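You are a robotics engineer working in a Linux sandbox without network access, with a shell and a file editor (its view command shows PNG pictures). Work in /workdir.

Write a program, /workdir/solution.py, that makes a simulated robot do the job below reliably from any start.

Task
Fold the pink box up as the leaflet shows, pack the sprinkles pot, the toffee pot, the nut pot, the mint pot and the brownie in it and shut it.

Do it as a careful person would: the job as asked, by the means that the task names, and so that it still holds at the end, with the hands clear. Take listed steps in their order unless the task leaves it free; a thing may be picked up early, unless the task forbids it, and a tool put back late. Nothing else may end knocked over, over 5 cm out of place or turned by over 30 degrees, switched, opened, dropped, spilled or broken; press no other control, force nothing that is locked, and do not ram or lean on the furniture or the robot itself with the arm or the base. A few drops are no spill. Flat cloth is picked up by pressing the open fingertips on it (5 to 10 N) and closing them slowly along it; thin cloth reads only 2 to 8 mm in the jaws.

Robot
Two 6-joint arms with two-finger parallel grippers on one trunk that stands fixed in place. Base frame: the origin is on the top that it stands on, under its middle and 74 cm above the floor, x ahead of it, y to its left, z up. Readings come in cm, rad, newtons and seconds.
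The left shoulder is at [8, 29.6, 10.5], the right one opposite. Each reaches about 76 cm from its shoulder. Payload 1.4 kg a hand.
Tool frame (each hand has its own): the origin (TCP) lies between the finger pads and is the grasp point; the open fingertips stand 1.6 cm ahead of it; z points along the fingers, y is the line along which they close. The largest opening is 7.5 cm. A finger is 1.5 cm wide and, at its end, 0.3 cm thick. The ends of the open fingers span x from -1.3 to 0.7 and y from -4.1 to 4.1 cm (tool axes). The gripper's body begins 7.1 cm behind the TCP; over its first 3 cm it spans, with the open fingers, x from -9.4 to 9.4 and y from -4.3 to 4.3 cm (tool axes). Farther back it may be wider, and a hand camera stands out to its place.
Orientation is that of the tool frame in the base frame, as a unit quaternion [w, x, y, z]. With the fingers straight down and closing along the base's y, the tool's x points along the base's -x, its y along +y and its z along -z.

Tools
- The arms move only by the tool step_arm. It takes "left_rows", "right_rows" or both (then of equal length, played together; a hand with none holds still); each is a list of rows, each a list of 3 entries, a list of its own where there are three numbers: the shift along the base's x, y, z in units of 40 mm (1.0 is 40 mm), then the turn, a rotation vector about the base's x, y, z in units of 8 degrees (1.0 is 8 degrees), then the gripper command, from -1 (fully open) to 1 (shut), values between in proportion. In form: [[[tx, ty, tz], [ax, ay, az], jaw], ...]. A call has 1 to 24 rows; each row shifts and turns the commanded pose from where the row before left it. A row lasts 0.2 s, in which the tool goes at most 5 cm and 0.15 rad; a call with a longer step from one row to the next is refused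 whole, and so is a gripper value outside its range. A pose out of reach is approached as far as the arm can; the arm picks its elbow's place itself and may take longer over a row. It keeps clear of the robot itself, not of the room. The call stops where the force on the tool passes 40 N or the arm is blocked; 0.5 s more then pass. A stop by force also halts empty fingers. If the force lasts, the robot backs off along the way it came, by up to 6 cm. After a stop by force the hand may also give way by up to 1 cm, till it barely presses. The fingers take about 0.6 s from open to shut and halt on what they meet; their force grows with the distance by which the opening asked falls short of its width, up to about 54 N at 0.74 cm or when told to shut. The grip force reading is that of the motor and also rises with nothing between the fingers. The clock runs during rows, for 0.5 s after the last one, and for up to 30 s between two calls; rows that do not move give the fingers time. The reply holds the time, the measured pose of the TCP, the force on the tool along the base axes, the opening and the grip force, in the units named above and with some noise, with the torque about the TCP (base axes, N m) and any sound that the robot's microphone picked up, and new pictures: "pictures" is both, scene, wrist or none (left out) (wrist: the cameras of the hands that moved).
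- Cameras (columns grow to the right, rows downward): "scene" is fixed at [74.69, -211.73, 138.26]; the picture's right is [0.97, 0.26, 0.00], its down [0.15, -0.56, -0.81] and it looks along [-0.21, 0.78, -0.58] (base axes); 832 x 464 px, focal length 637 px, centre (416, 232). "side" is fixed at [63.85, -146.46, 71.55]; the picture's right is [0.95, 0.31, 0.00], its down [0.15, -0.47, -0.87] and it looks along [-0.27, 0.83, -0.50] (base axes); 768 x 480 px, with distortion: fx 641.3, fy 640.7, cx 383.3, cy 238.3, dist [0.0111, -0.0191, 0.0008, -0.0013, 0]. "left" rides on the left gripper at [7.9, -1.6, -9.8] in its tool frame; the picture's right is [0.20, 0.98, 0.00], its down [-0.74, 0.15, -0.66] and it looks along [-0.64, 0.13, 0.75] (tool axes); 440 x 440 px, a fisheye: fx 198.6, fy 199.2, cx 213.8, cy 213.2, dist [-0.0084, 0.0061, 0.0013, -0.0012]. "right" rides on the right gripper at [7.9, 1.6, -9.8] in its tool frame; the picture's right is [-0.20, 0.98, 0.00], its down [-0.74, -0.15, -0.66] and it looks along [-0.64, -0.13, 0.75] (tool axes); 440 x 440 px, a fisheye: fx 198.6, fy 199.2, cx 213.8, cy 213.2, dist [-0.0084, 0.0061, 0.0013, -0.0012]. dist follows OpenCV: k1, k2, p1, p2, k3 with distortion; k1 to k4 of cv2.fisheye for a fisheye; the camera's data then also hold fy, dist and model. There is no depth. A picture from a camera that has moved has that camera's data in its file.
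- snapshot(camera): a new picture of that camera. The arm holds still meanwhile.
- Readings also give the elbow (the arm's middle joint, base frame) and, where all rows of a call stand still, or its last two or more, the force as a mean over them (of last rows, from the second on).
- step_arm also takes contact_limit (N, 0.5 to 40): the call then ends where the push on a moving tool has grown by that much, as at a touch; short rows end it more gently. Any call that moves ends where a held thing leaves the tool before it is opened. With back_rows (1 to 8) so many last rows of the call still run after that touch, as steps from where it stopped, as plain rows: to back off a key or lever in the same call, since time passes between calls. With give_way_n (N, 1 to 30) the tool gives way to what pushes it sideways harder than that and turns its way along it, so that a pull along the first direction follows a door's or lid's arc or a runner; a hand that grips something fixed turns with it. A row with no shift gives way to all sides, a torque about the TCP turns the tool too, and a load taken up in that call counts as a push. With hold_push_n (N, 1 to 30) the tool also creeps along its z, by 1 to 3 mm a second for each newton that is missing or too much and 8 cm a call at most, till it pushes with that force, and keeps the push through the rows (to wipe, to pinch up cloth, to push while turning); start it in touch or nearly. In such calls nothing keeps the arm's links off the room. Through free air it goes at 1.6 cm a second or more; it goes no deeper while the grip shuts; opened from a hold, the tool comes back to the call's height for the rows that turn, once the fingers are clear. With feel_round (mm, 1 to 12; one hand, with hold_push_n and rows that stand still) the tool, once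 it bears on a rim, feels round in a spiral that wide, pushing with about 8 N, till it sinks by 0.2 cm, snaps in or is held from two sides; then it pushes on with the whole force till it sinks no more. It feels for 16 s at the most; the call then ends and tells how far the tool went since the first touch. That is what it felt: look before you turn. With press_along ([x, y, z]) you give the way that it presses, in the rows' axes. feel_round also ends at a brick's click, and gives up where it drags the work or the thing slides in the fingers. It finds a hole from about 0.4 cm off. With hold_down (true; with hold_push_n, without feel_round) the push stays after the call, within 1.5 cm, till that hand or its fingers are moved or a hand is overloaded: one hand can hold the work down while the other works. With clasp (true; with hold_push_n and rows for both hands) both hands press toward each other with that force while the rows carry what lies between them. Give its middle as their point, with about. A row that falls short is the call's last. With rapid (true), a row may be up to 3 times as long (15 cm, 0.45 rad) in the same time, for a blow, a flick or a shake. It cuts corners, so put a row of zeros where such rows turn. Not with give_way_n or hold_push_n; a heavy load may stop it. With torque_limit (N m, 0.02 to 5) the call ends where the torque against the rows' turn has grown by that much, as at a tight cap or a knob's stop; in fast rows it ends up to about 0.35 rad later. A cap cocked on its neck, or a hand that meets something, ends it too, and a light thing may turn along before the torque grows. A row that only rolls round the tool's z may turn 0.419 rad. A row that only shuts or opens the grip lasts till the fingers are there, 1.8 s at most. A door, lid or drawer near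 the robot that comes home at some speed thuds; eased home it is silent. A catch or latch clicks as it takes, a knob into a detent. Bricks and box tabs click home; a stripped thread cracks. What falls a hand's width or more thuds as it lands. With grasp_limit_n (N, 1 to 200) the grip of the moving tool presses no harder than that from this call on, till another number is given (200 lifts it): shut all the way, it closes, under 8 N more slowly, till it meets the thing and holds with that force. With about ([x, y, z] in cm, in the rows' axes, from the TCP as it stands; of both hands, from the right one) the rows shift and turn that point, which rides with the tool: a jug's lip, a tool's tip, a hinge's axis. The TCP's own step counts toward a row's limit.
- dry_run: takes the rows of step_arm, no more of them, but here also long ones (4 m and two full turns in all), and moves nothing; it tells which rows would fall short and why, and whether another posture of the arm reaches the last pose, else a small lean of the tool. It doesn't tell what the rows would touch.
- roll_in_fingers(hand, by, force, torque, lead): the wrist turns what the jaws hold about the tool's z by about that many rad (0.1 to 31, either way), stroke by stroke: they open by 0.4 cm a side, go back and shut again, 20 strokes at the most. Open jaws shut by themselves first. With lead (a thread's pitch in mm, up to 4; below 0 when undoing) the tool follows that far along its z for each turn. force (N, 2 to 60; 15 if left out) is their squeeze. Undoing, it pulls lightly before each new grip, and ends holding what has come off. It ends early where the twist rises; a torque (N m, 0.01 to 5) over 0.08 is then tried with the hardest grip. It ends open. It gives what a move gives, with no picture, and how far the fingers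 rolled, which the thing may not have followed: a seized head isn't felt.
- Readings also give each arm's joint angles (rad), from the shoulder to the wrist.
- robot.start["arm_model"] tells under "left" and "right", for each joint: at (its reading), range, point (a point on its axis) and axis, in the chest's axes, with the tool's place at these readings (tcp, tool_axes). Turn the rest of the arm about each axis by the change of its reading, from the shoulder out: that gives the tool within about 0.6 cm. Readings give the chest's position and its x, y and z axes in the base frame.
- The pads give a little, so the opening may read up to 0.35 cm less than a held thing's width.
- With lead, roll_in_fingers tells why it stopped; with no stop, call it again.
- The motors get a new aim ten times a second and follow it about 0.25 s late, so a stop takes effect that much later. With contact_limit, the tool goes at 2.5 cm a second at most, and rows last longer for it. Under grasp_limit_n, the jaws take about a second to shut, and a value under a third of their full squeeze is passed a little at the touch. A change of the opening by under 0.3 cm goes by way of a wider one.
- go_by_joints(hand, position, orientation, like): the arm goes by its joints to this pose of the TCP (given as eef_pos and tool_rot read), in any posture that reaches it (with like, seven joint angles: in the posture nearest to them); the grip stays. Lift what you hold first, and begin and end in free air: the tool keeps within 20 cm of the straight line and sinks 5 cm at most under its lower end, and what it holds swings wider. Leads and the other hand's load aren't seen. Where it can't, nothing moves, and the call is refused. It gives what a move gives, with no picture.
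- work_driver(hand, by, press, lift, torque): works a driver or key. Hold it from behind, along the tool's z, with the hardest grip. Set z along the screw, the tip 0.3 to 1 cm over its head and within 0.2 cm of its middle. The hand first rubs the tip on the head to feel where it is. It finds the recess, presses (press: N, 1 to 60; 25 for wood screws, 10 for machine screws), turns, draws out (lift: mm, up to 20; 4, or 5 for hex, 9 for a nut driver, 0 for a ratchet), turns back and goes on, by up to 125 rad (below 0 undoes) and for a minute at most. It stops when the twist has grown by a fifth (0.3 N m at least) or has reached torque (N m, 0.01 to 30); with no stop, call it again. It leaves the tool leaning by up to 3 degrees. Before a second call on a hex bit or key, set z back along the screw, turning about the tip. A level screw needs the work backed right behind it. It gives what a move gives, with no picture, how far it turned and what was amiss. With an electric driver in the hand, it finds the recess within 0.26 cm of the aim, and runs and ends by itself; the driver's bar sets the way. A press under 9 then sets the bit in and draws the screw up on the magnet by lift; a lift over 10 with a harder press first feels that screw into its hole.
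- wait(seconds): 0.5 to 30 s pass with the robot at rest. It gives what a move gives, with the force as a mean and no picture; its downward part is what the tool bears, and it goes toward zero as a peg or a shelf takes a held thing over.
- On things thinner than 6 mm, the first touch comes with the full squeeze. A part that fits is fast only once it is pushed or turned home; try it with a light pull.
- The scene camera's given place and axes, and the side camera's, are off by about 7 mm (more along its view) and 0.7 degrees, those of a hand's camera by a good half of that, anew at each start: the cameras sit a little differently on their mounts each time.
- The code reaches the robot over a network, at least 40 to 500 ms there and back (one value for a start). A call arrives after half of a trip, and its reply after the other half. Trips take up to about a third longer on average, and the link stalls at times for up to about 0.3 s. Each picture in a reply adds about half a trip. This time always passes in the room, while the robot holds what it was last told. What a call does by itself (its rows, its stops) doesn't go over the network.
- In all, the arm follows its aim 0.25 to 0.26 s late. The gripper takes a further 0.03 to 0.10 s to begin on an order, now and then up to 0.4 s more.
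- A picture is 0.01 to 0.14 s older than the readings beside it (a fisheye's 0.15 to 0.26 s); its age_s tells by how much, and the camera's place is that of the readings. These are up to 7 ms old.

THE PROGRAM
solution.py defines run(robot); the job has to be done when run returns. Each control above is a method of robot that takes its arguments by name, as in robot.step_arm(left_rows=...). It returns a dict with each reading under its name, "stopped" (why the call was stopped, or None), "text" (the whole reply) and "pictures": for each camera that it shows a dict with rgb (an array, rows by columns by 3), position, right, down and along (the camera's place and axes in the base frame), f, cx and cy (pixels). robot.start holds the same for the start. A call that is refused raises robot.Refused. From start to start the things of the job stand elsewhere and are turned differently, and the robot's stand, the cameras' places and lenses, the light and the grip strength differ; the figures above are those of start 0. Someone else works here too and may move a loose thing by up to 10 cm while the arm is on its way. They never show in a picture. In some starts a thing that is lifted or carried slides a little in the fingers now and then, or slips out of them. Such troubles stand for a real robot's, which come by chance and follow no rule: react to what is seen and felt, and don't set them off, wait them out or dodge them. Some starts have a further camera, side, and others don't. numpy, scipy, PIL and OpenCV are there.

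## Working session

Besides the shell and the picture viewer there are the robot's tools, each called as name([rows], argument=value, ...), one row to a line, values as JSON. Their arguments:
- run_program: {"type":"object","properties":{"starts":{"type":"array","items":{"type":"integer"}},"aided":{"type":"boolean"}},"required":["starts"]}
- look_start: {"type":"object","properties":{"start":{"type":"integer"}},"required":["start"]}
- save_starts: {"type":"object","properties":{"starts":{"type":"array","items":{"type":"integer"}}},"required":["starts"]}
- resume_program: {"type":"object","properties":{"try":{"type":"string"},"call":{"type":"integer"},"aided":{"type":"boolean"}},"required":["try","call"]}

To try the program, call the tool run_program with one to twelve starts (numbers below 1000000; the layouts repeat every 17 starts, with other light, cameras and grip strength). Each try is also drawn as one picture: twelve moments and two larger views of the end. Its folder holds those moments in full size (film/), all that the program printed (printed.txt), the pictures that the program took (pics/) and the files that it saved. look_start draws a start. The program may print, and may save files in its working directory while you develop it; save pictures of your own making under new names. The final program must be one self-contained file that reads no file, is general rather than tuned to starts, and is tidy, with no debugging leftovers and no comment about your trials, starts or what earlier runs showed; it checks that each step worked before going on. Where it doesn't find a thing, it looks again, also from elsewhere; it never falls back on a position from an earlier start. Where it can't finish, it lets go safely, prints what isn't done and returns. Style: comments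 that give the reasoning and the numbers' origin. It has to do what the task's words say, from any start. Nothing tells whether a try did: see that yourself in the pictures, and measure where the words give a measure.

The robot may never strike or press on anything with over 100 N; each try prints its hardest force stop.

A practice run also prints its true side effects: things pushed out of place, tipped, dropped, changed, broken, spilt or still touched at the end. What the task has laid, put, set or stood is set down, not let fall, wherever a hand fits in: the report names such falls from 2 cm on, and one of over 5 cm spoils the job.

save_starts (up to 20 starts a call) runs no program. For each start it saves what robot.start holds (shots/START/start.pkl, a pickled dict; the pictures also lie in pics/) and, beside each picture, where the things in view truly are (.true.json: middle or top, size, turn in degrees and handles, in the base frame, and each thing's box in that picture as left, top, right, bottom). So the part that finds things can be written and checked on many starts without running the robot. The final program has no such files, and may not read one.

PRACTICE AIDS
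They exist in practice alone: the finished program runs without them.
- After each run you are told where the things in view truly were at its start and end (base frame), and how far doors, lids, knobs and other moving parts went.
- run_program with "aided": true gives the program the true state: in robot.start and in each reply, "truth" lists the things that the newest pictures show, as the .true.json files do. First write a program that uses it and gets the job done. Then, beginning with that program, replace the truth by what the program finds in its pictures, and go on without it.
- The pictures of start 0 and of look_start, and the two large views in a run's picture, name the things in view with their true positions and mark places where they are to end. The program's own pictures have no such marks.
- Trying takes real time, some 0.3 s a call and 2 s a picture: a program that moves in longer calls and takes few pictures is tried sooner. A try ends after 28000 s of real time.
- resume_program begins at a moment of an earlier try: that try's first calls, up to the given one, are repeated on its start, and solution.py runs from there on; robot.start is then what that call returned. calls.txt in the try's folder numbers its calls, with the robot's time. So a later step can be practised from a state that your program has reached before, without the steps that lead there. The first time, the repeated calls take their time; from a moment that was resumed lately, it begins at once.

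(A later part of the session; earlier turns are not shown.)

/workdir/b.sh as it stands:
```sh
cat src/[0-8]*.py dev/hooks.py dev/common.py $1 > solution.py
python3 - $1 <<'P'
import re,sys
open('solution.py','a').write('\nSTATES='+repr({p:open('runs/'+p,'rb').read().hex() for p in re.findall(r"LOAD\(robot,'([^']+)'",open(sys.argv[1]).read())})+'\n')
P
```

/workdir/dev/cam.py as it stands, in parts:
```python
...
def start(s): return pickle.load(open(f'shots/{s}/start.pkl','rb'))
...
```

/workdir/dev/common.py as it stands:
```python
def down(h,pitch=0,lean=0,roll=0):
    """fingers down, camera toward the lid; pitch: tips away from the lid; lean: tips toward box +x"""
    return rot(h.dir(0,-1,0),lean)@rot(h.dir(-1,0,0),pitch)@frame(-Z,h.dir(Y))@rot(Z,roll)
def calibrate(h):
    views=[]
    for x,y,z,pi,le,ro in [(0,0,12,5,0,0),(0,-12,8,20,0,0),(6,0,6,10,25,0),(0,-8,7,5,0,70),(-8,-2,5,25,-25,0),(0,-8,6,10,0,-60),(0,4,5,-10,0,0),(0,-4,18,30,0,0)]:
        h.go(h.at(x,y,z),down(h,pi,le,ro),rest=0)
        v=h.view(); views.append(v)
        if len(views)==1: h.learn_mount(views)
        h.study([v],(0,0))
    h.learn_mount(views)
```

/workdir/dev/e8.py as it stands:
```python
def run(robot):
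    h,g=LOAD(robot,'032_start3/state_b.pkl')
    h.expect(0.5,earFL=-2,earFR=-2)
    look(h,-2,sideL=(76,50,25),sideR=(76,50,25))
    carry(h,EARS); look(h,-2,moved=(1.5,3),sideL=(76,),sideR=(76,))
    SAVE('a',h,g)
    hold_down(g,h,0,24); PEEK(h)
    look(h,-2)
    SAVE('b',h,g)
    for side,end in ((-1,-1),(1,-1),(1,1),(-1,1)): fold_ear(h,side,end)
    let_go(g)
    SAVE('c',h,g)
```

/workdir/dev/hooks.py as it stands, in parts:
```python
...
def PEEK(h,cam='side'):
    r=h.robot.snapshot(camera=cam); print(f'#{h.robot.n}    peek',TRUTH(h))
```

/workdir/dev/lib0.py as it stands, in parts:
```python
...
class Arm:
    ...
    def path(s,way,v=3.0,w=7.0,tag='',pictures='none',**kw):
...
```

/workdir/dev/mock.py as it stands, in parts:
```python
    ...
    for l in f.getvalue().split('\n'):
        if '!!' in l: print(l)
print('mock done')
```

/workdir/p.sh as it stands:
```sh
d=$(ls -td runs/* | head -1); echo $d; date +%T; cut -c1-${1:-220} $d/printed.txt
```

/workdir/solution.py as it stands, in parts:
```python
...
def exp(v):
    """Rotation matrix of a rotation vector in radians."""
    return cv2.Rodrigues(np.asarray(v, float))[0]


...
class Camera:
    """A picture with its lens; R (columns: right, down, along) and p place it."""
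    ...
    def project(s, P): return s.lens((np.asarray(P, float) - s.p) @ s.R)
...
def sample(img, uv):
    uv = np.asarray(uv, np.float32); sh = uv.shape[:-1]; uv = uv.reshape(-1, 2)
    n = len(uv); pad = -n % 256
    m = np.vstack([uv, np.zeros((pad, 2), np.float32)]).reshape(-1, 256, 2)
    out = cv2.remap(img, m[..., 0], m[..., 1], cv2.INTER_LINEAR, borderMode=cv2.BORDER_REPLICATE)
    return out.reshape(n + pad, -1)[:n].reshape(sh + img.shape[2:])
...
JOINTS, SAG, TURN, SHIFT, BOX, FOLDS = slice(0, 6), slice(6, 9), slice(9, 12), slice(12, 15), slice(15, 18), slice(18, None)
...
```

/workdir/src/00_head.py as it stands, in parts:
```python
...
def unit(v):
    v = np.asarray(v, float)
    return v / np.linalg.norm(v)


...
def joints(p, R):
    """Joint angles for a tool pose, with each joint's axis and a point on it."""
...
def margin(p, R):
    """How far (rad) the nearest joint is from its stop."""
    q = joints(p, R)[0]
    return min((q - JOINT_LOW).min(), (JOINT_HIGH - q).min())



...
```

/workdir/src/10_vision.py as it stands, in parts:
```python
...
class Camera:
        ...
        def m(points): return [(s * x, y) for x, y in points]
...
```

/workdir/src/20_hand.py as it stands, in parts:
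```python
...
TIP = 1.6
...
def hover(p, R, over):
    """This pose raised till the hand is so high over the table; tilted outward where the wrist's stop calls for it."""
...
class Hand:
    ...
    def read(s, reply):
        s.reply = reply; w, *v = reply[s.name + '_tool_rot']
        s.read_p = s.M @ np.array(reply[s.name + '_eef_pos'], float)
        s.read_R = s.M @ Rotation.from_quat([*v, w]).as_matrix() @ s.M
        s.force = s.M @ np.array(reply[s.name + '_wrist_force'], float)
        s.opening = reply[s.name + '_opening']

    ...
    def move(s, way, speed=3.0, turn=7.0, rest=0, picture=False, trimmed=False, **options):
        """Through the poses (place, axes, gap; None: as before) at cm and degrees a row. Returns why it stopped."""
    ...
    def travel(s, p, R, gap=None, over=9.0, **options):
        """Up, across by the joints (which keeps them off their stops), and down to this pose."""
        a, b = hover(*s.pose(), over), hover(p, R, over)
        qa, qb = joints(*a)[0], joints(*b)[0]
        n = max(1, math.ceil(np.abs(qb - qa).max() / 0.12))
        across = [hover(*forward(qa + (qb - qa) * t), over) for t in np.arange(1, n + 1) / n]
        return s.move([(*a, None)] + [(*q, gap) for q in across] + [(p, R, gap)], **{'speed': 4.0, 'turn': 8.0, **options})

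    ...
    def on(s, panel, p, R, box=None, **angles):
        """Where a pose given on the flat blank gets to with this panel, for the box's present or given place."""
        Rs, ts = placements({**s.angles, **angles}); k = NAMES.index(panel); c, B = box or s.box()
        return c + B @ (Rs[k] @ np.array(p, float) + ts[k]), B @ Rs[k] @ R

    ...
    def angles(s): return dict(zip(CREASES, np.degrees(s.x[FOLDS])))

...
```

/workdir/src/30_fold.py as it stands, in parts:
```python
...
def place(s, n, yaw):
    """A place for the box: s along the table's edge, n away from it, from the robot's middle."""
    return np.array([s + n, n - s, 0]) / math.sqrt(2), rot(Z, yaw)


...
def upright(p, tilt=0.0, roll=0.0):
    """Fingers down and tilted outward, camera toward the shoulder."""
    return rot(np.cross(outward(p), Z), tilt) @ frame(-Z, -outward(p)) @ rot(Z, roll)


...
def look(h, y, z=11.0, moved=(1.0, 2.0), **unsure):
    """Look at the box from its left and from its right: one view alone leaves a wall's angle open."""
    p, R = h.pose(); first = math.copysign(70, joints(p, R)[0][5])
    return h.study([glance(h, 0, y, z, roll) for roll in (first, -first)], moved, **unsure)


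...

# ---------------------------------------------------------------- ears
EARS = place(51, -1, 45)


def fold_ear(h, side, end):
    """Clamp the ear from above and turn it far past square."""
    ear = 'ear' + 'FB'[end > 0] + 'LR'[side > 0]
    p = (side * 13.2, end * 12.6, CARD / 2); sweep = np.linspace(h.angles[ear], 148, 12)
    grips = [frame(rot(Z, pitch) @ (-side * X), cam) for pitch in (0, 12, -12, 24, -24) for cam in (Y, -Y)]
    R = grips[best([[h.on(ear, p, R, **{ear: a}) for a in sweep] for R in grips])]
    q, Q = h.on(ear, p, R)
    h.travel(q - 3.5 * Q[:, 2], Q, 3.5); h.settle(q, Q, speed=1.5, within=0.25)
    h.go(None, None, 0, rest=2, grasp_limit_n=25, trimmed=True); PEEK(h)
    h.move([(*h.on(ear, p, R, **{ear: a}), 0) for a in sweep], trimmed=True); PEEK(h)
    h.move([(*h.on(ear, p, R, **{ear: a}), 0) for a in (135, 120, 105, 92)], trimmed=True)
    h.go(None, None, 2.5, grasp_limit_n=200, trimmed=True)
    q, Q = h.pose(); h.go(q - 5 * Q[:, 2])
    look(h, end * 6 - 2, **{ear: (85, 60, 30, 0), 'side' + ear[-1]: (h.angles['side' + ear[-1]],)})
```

```bash
cd /workdir && cat > dev/t8.py <<'E'
import sys,json,pickle; sys.path.insert(0,'.')
from solution import *
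from PIL import Image
n,d,more=pickle.load(open('runs/032_start3/state_b.pkl','rb'))
pic=json.load(open('runs/032_start3/pics/132_right.json')); print(pic.keys())
pic['rgb']=np.array(Image.open('runs/032_start3/pics/132_right.png').convert('RGB'))
v=Camera(pic); Rr,pr=d['read_R'],d['read_p']; x=d['x']
v.p=Rr.T@(v.p-pr)+x[SHIFT]; v.R=exp(x[TURN])@Rr.T@v.R
out=[]
for s in(-1,1):
    k=50; xs,zs=np.meshgrid(np.arange(-9,4,1/k),np.arange(3,-8,-1/k))
    P=np.stack([xs,0*xs+s*3.75,zs],-1); im=sample(v.rgb,v.project(P)); im=(255*(im/255.)**0.6).astype(np.uint8).copy()
    for a in range(-9,4): cv2.line(im,((a+9)*k,0),((a+9)*k,11*k),(0,255,0) if a==0 else (0,120,255),1)
    for a in range(-8,4): cv2.line(im,(0,(3-a)*k),(13*k,(3-a)*k),(0,255,0) if a==0 else (0,120,255),1)
    out.append(im)
Image.fromarray(np.hstack(out)).save('m.png')
E
python3 dev/t8.py
```

```text
dict_keys(['position', 'right', 'down', 'along', 'f', 'cx', 'cy', 'fy', 'dist', 'model', 'age_s'])
```

View /workdir/m.png

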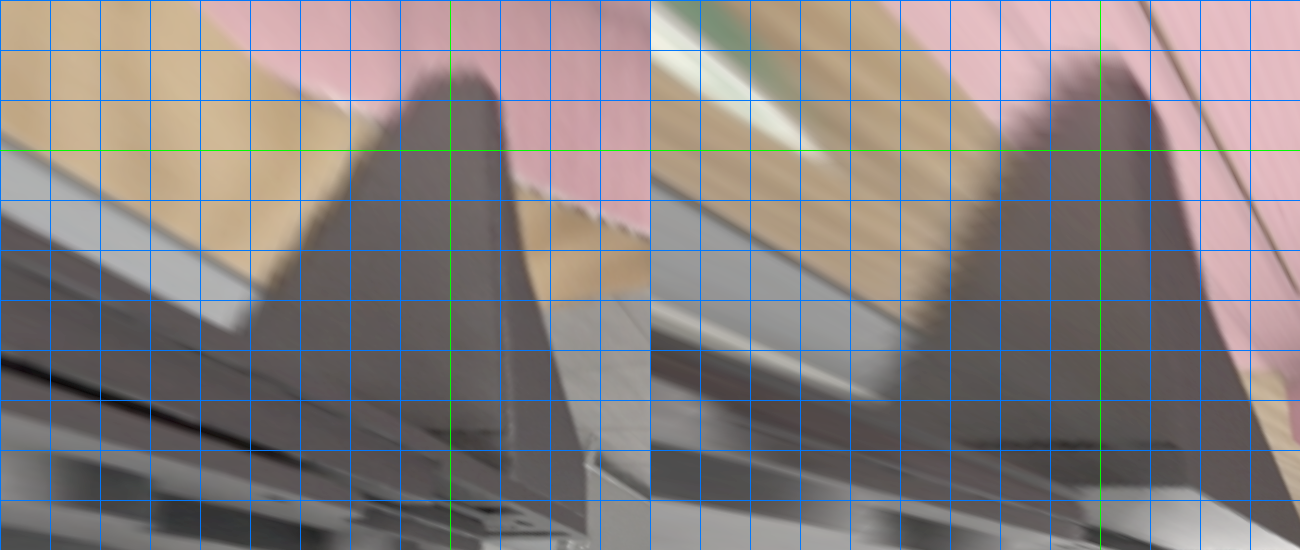

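```bash
cd /workdir && python3 - <<'E'
p='src/30_fold.py'; s=open(p).read()
i=s.index("# ---------------------------------------------------------------- ears")
s=s[:i]+'''# ---------------------------------------------------------------- ears
EARS = place(56, -1, 45)
# The edges of the shut fingers in tool axes, from the tip 5 cm up, as the hand's camera shows them.
FINGERS = np.array([(x, side * (0.3 + 0.2 * d), 1.6 - d) for d in np.arange(0, 5.1, 0.25)
                    for x in (-0.7 - 0.65 * d, 0.7 + 0.08 * d) for side in (-1, 1)])


def touch(point, push, R, depth):
    """The TCP's place when the shut fingers, reaching so far below this point of an upright card's
    top edge, touch it from behind; and the slope of the side that touches."""
    rim = (FINGERS - TIP * Z) @ R.T
    near = (rim[rim[:, 2] < depth] @ push).max()
    return point - depth * Z - near * push - TIP * R[:, 2], (near - (rim[:4] @ push).max()) / depth


def fold_ear(h, side, end):
    """Push the ear round with the shut fingers, far past square."""
    ear = 'ear' + 'FB'[end > 0] + 'LR'[side > 0]; start = h.angles[ear]
    def path(tilt, roll, swing):
        way, slopes = [], []
        for a in (start - 16, *np.linspace(start, 162, 12)):
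            point, A = h.on(ear, (side * 13.5, end * 13.1, 0), np.eye(3), **{ear: a})
            R = upright(point, tilt, roll + side * end * swing * (a - 80))
            p, slope = touch(point, unit(A[:, 2] * [1, 1, 0]), R, 2.4)
            way.append((p, R)); slopes.append(slope)
        return min(0.2, min(margin(*q) for q in [(way[0][0] + 3.5 * Z, way[0][1])] + way)) - 0.2 * np.mean(slopes[4:]) - 0.0005 * abs(tilt), way
    _, way = max((path(tilt, roll, swing) for tilt in (-10, 0, 10, 20, 30) for roll in (-80, -40, 0, 40, 80) for swing in (-0.4, 0, 0.4)), key=lambda w: w[0])
    print('plan', _, [joints(*q)[0][5].round(1) for q in way[::4]], way[0][1][2])
    p, R = way[0]
    h.travel(p + 3.5 * Z, R, 0, grasp_limit_n=200)
    h.move([(*q, 0) for q in way], speed=1.5, rest=1); PEEK(h)
    h.move([(*q, 0) for q in way[-2:5:-1]] + [(way[6][0] + 4 * Z, None, 0)], speed=2)
    look(h, end * 6 - 2, **{ear: (85, 60, 30, 0), 'side' + ear[-1]: (h.angles['side' + ear[-1]],)})
'''
open(p,'w').write(s)
E
sed -i "s/if '!!' in l: print(l)/if '!!' in l or l.startswith('plan'): print(l)/" dev/mock.py
sh b.sh dev/e8.py && time python3 dev/mock.py 3
```

```text
plan 0.15182428194956396 [np.float64(1.3), np.float64(0.9), np.float64(0.5), np.float64(0.1)] [ 0.  0. -1.]
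   !! margin -0.02 row 7 of 8 fold_ear:724 [-0.62  0.84  0.79  1.55  1.6   0.64]
plan 0.11465889613381385 [np.float64(1.4), np.float64(1.3), np.float64(1.3), np.float64(1.3)] [-0.03  0.17 -0.98]
plan 0.18362500144103186 [np.float64(-0.6), np.float64(-1.0), np.float64(-1.4), np.float64(-1.8)] [-0.26 -0.23 -0.94]
plan 0.18313439944936205 [np.float64(-1.3), np.float64(-1.1), np.float64(-1.2), np.float64(-1.2)] [-0.06 -0.34 -0.94]
mock done
real	0m8.871s
user	0m8.774s
sys	0m0.104s
```

```bash
cd /workdir && python3 - <<'E'
p='src/30_fold.py'; s=open(p).read()
s=s.replace("[(way[6][0] + 4 * Z, None, 0)]","[(*hover(*way[6], 7), 0)]")
s=s.replace("    print('plan', _, [joints(*q)[0][5].round(1) for q in way[::4]], way[0][1][2])\n","")
open(p,'w').write(s)
E
sh b.sh dev/e8.py
```

```text
(no output)
```

resume_program(try="032_start3", call=105, aided=true)

```text
start 3: the program ran to its end; ended at 326 s after 61 calls; force stops 3, the hardest at 46 N; side effects: churn crank was pushed out of place; picture: runs/033_start3/film.png
truly, at the start (base frame, cm): pink box middle [28.0, -39.6, 0.2], turned 65.0 degrees; sprinkles pot middle [63.9, -45.2, 1.4], turned -133.0 degrees; pink box inside top [27.8, -39.6, 0.3], turned 65.0 degrees; toffee pot middle [25.9, -4.9, 1.4], turned -165.0 degrees; nut pot middle [50.9, -29.2, 1.4], turned 129.0 degrees; mint pot middle [53.1, -51.7, 1.4], turned 152.0 degrees; brownie middle [54.9, -60.0, 1.2], turned -46.0 degrees; pink box left side middle [23.2, -49.8, 0.2], turned to 0.0 degrees (shut 90.0, open 0.0); pink box left back ear middle [12.6, -44.8, 0.2], turned to 0.0 degrees (shut 90.0, open 0.0); black shaft seal middle [28.3, 15.6, 0.7], turned -43.0 degrees; pink box left front ear middle [33.8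, -54.8, 0.2], turned to -0.0 degrees (shut 90.0, open 0.0); pink box back wall middle [17.4, -34.6, 0.2], turned to -0.0 degrees (shut 90.0, open 0.0); pink box left lid wing middle [2.6, -39.0, 0.2], turned to 0.0 degrees (shut 90.0, open 0.0); pink box front wall middle [38.6, -44.6, 0.2], turned to -0.0 degrees (shut 90.0, open 0.0); pink box lid middle [7.2, -29.9, 0.2], turned to 0.0 degrees (shut 90.0, open 0.0); pink box wall top middle [41.2, -45.9, 0.2], turned to -0.0 degrees (shut 90.0, open 0.0)
truly, at the end (base frame, cm): pink box middle [27.9, -85.0, -69.2], turned -138.0 degrees; sprinkles pot middle [68.5, -46.4, 1.4], turned -154.0 degrees; toffee pot middle [25.9, -4.9, 1.4], turned -165.0 degrees; nut pot middle [38.9, -54.5, 1.4], turned 56.0 degrees; mint pot middle [47.5, -61.6, 1.4], turned 158.0 degrees; brownie middle [54.0, -63.1, 1.2], turned -18.0 degrees; box leaflet middle [52.1, -27.5, 13.6], turned -8.0 degrees; churn crank middle [74.7, -29.7, 2.2], turned -112.0 degrees
truly, parts that move: pink box left side turns from 90 (shut) to 0 (open) degrees: 0 at the start, 0 to 142.2 on the way, 74.3 at the end; pink box left back ear turns from 90 (shut) to 0 (open) degrees: 0 at the start, -9.9 to 0 on the way, -1 at the end; pink box left front ear turns from 90 (shut) to 0 (open) degrees: -0 at the start, -9.8 to 15.3 on the way, -2.4 at the end; pink box back wall turns from 90 (shut) to 0 (open) degrees: -0 at the start, -0.5 to 0.1 on the way, 0 at the end; pink box left lid wing turns from 90 (shut) to 0 (open) degrees: 0 at the start, 0 to 0 on the way, 0 at the end; pink box front wall turns from 90 (shut) to 0 (open) degrees: -0 at the start, -0.1 to 0.7 on the way, -0 at the end; pink box lid turns from 90 (shut) to 0 (open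) degrees: 0 at the start, 0 to 0 on the way, 0 at the end; pink box wall top turns from 90 (shut) to 0 (open) degrees: -0 at the start, -0 to 0.2 on the way, 0.2 at the end
160+1/208 box[ 39.5 -41.6] 48.9 earFR=30~8.0 sideR=80~5.9 | T: BOX[27.9,-85.0,-69.2] -138 tilt179
#150r fold_ear:721    t=291 box[ 9.12  4.45 11.77] err[0. 0. 0.] r[0. 0. 0.] F[ 2. -3.  2.] o=0.0/0.00 g=41.0  ['right hand out of reach, approached as far as the arm can: row 19 (row 19: the arm would meet the other arm; short by 0.7 cm and 0.087 rad)']
#151r fold_ear:722    t=292 box[ 9.11  4.43 11.77] err[0. 0. 0.] r[0. 0. 0.] F[ 2. -3. -0.] o=0.0/0.00 g=41.3  ['right hand out of reach, approached as far as the arm can: row 1 (row 1: the arm would meet the other arm; short by 1.2 cm and 0.122 rad)']
#152    peek BOX[27.9,-85.0,-69.2] -138 tilt179
#153r fold_ear:723    t=293 box[ 9.1   4.44 11.77] err[0. 0. 0.] r[0. 0. 0.] F[ 2. -2.  0.] o=0.0/0.00 g=41.1  ['right hand out of reach, approached as far as the arm can: row 1 (row 1: the arm would meet the other arm; short by 0.4 cm and 0.122 rad)']
#154r fold_ear:724    t=297 box[-0.12  3.6  11.02] err[-0.13 -0.38  0.01] r[-0.8  0.9  1.4] F[ 1. -4.  1.] o=7.48/7.50 g=0.0  
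#156r fold_ear:724    t=303 box[-0.16  3.68 11.11] err[-0.17 -0.31  0.1 ] r[-0.4 -0.3 -0.5] F[ 1. -2. -0.] o=7.48/7.50 g=0.0  
#157    fit r 1/166+0/264 0/204+4/256 box[ 39.7 -41.4] 48.9 earBR=85~8.0 sideR=73~3.1 | T: BOX[27.9,-85.0,-69.2] -138 tilt179
#158r fold_ear:721    t=309 box[-13.97  13.28   7.07] err[-0.12  0.44 -0.09] r[ 1.3 -0.4  0.3] F[ 1. -1.  1.] o=0.0/0.00 g=43.4  
#159r fold_ear:722    t=312 box[-6.14 11.44  4.7 ] err[0. 0. 0.] r[0. 0. 0.] F[-1.  1. -2.] o=0.0/0.00 g=43.0  ['right hand out of reach, approached as far as the arm can: row 13 (row 13: the arm would meet the other arm; short by 1.0 cm and 0.0 rad)']
#160    peek BOX[27.9,-85.0,-69.2] -138 tilt179
#161r fold_ear:723    t=314 box[-5.42  7.74  4.83] err[0. 0. 0.] r[0. 0. 0.] F[ 1. -2. -0.] o=0.0/0.00 g=43.2  ['right hand out of reach, approached as far as the arm can: row 6 (row 6: the arm would meet the other arm; short by 1.0 cm and 0.017 rad)']
#162r fold_ear:724    t=317 box[-0.3   3.99 10.94] err[-0.31  0.   -0.06] r[-0.5  0.9  0.1] F[-2.  2. -1.] o=7.45/7.50 g=0.0  
#164r fold_ear:724    t=323 box[-0.35  4.27 10.81] err[-0.36  0.29 -0.19] r[ 0.4 -0.2  0.7] F[ 1. -2.  0.] o=7.45/7.50 g=0.1  
#165    fit r 25/226+4/275 0/159+3/252 box[ 42.9 -40.8] 47.3 earBL=85~8.0 sideL=79~8.0 | T: BOX[27.9,-85.0,-69.2] -138 tilt179
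#166l let_go:690      t=326 box[-5.13 20.74  9.91] err[ 0.48  1.59 -4.25] r[7.  1.8 6.5] F[ 0. -1.  0.] o=0.0/0.00 g=43.5  
=== saved c at call 166
```

```bash
cd /workdir; sh p.sh 330 | head -32
```

```text
runs/033_start3
20:25:19
#106r run:805         t=180 box[-0.16 -1.96 10.99] err[-0.15  0.07 -0.01] r[-0.2  0.3  0.8] F[-0.  2. -2.] o=7.48/7.50 g=0.0  
#108r run:805         t=186 box[-0.08 -1.94 11.01] err[-0.08  0.07  0.01] r[-0.1  0.1 -0.9] F[-1. -1.  0.] o=7.48/7.50 g=0.0  
#109    fit r 192/220+204/253 169/188+162/216 box[ 26.  -39.9] 68.9 sideL=79~0.4 sideR=80~0.4 | T: BOX[25.2,-40.5,0.2] 69 tilt0 earFL=-2 earFR=-3 sideL=75 sideR=76
#110r carry:669       t=192 box[-10.07   1.15   8.09] err[0.11 0.56 0.39] r[1.3 0.1 1. ] F[-1.  1.  2.] o=3.52/3.50 g=0.1  
#111r carry:669       t=194 box[-9.52  0.31  4.58] err[-0.03  0.33  0.26] r[0.6 0.3 0.8] F[-0.  1.  2.] o=3.52/3.50 g=0.2  
#112r carry:670       t=196 box[-9.55  0.18  4.44] err[-0.05  0.22  0.11] r[0.4 0.1 0.2] F[2. 1. 0.] o=0.25/0.00 g=35.2  
#113r carry:671       t=199 box[-4.38 -8.08  4.47] err[0.06 0.24 0.15] r[ 0.3 -0.4  1.4] F[1. 1. 0.] o=0.25/0.00 g=35.2  
#114r carry:672       t=200 box[-9.46  0.12  4.5 ] err[0.03 0.16 0.18] r[ 0.4 -0.2  0.8] F[ 0.  0. -0.] o=3.04/3.00 g=0.0  
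#115r carry:673       t=201 box[-10.3    0.43   9.31] err[ 0.16 -0.49 -0.03] r[-0.7 -0.2 -0.4] F[ 1. -0. -1.] o=3.04/3.00 g=0.0  
#116r run:806         t=204 box[ 0.05 -2.01 11.19] err[0.04 0.01 0.19] r[-0.3 -0.7  1. ] F[-3.  3. -1.] o=7.48/7.50 g=0.1  
#118r run:806         t=210 box[ 0.11 -1.88 11.13] err[0.1  0.13 0.13] r[ 0.2 -0.3 -0.9] F[-0.  0.  0.] o=7.48/7.50 g=0.1  
#119    fit r 182/203+162/225 199/212+176/224 box[ 38.7 -40.2] 46.7 sideL=79~0.4 sideR=79~0.4 | T: BOX[37.9,-40.9,0.2] 46 tilt0 earFL=-2 earFR=-3 sideL=75 sideR=75
=== saved a at call 119
#120l hold_down:680   t=216 box[-5.9  19.63 17.08] err[0. 0. 0.] r[0. 0. 0.] F[5. 1. 3.] o=7.51/7.50 g=0.1 stopped in row 23 (left hand): the force on the tool passed its limit at 41 N (the readings are from after the 
#122l hold_down:680   t=221 box[-9.67 22.78 14.74] err[0. 0. 0.] r[0. 0. 0.] F[-8.  3.  9.] o=7.51/7.50 g=0.3 stopped in row 15 (left hand): the force on the tool passed its limit at 46 N (the readings are from after the 
#124l hold_down:680   t=224 box[-5.56 20.66 13.63] err[0. 0. 0.] r[0. 0. 0.] F[-14.  13.  19.] o=7.52/7.50 g=0.4  ['left hand out of reach, approached as far as the arm can: row 5 (row 5: the arm would meet the other arm; short by 1.6 cm and 0.07 rad)']
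#125    fit l 30/239+34/311 0/150+2/220 0/194+10/278 box[38.9 40.2] 133.9  | T: BOX[30.1,-52.5,0.2] 53 tilt0 earBR=4 earFR=-3 sideL=74 sideR=75
#126l hold_down:684   t=227 box[-5.05 20.37 13.05] err[0. 0. 0.] r[0. 0. 0.] F[-15.  13.  22.] o=6.15/0.00 g=54.2  ['left hand out of reach, approached as far as the arm can: row 2 (row 2: the arm would meet the other arm; short by 0.9 cm and 0.052 rad)']
#127l hold_down:684   t=228 box[-5.4  19.99 14.33] err[0. 0. 0.] r[0. 0. 0.] F[-3.  8.  7.] o=5.44/0.00 g=38.7 stopped in row 4 (left hand): the force on the tool passed its limit at 46 N (the readings are from after the  
#128l hold_down:685   t=233 box[-5.6  19.14 14.14] err[-0.21 -0.85 -0.19] r[-3.6 -0.6 -2.9] F[-6. 14. 12.] o=4.8/0.00 g=46.4  
#129    peek BOX[30.0,-52.8,0.2] 53 tilt0 earFR=-3 sideR=75
#130r run:809         t=234 box[-2.91 -3.8  13.44] err[-2.92 -1.79  2.44] r[-5.   5.2  2. ] F[-3. -9.  7.] o=7.43/7.50 g=0.0  
#132r run:809         t=238 box[-6.57 -0.65 14.51] err[0. 0. 0.] r[0. 0. 0.] F[-2.  2.  3.] o=7.45/7.50 g=0.0  ['right hand out of reach, approached as far as the arm can: row 11 (row 11: joint 4 at its end (1 is at the shoulder); short by 0.2 cm and 0.07 rad)']
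   !! margin -0.04 row 0 of 1 view:502 [-0.37  0.45  1.23  1.57  1.76 -0.35]
#133    fit r 3/200+18/233 1/169+12/212 box[ 39.6 -40.6] 47.5  | T: BOX[27.8,-55.4,0.2] 46 tilt0 earFR=-2 sideL=74 sideR=75
=== saved b at call 133
#134r fold_ear:721    t=245 box[-11.23 -12.35   6.97] err[ 0.58 -0.03 -0.35] r[-0.7  1.4 -1.3] F[1. 0. 0.] o=0.0/0.00 g=44.4  
#135r fold_ear:722    t=250 box[-6.38 -8.    4.46] err[ 0.52 -3.09  0.09] r[-7.2 -2.5 -7. ] F[-6. -9.  7.] o=0.0/0.00 g=43.5  ['heard: thud']
#136    peek BOX[27.9,-85.0,-69.2] -138 tilt179
#137r fold_ear:723    t=252 box[ -5.44 -12.2    4.9 ] err[0. 0. 0.] r[0. 0. 0.] F[0. 0. 0.] o=0.0/0.00 g=44.2 stopped in row 8 (left hand): the held thing left the tool; the commanded pose is now the measured one 
```

View /workdir/runs/033_start3/film.png

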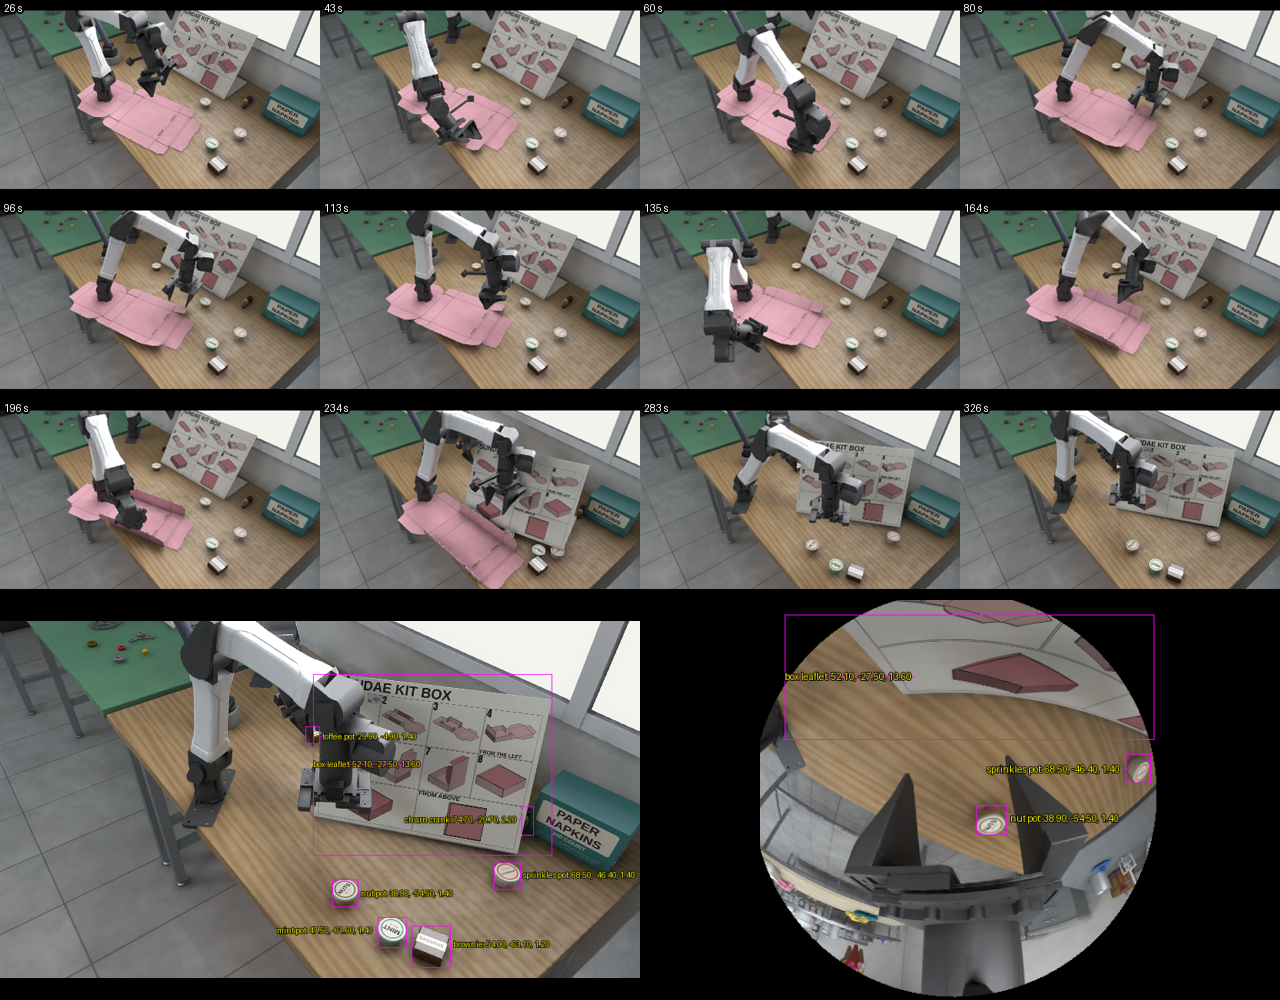

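```bash
cd /workdir; ls runs/033_start3/pics | head -12; python3 - <<'E'
from PIL import Image
import glob
f=sorted(glob.glob('/workdir/runs/033_start3/pics/*_right.png'))
ims=[Image.open(x).convert('RGB').crop((0,0,440,300)).resize((1320,900),Image.BICUBIC) for x in f[2:4]]
o=Image.new('RGB',(1320,1800)); o.paste(ims[0],(0,0)); o.paste(ims[1],(0,900)); o.save('/workdir/m.png')
E
python3 - <<'E'
import sys; sys.path.insert(0,'/workdir/dev')
import cam,os
os.chdir('/workdir')
for s in (0,1,2,3,4,6,7,8,18,35,39,1000):
    r=cam.start(s); print(s,r['left_eef_pos'],r['left_joint angles'],r['right_eef_pos'],r['right_joint angles'])
E
```

```text
134_right.json
134_right.png
136_right.json
136_right.png
139_right.json
139_right.png
148_right.json
148_right.png
151_right.json
151_right.png
153_left.json
153_left.png
0 [30.16, 24.14, 18.12] [0.18, -0.368, 0.0, 1.936, 1.068, 1.531, 0.178] [15.72, -53.67, 13.07] [-1.03, 0.023, 0.0, 1.782, 1.346, 1.578, -1.021]
1 [39.94, 29.65, 13.02] [0.003, 0.433, 0.0, 1.276, 1.426, 1.562, 0.012] [39.95, -29.72, 13.06] [0.003, 0.433, 0.0, 1.272, 1.429, 1.564, 0.01]
2 [30.18, 24.18, 18.12] [0.178, -0.368, 0.0, 1.937, 1.068, 1.531, 0.176] [15.7, -53.69, 13.09] [-1.03, 0.023, 0.0, 1.782, 1.347, 1.578, -1.021]
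3 [30.15, 24.14, 18.13] [0.18, -0.368, 0.0, 1.936, 1.068, 1.529, 0.182] [15.73, -53.68, 13.07] [-1.03, 0.023, 0.0, 1.782, 1.346, 1.578, -1.018]
4 [30.21, 24.3, 29.52] [0.18, -0.169, 0.0, 1.29, 1.515, 1.545, 0.197] [15.74, -53.69, 13.09] [-1.03, 0.023, 0.0, 1.782, 1.346, 1.578, -1.019]
6 [30.14, 24.13, 18.11] [0.18, -0.368, 0.0, 1.936, 1.068, 1.531, 0.183] [15.67, -53.67, 13.09] [-1.03, 0.023, 0.0, 1.782, 1.347, 1.58, -1.021]
7 [30.16, 24.13, 18.1] [0.178, -0.368, 0.0, 1.937, 1.068, 1.529, 0.178] [15.72, -53.69, 13.06] [-1.03, 0.023, 0.0, 1.782, 1.346, 1.578, -1.018]
8 [30.17, 24.14, 18.11] [0.18, -0.368, 0.0, 1.937, 1.066, 1.532, 0.178] [15.73, -53.7, 13.11] [-1.03, 0.023, 0.0, 1.782, 1.344, 1.578, -1.019]
18 [39.93, 29.64, 13.03] [0.003, 0.433, 0.0, 1.274, 1.428, 1.562, 0.012] [39.95, -29.72, 13.1] [0.003, 0.433, 0.0, 1.272, 1.429, 1.564, 0.012]
35 [39.95, 29.66, 13.02] [0.003, 0.433, 0.0, 1.276, 1.426, 1.562, 0.012] [39.93, -29.73, 13.04] [0.003, 0.433, 0.0, 1.272, 1.429, 1.564, 0.01]
39 [30.16, 24.19, 29.51] [0.178, -0.171, 0.0, 1.292, 1.515, 1.531, 0.18] [15.71, -53.72, 13.09] [-1.03, 0.023, 0.0, 1.782, 1.346, 1.58, -1.021]
1000 [30.17, 24.16, 18.13] [0.18, -0.368, 0.0, 1.937, 1.066, 1.532, 0.18] [15.75, -53.69, 13.03] [-1.03, 0.023, 0.0, 1.784, 1.344, 1.578, -1.019]
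```

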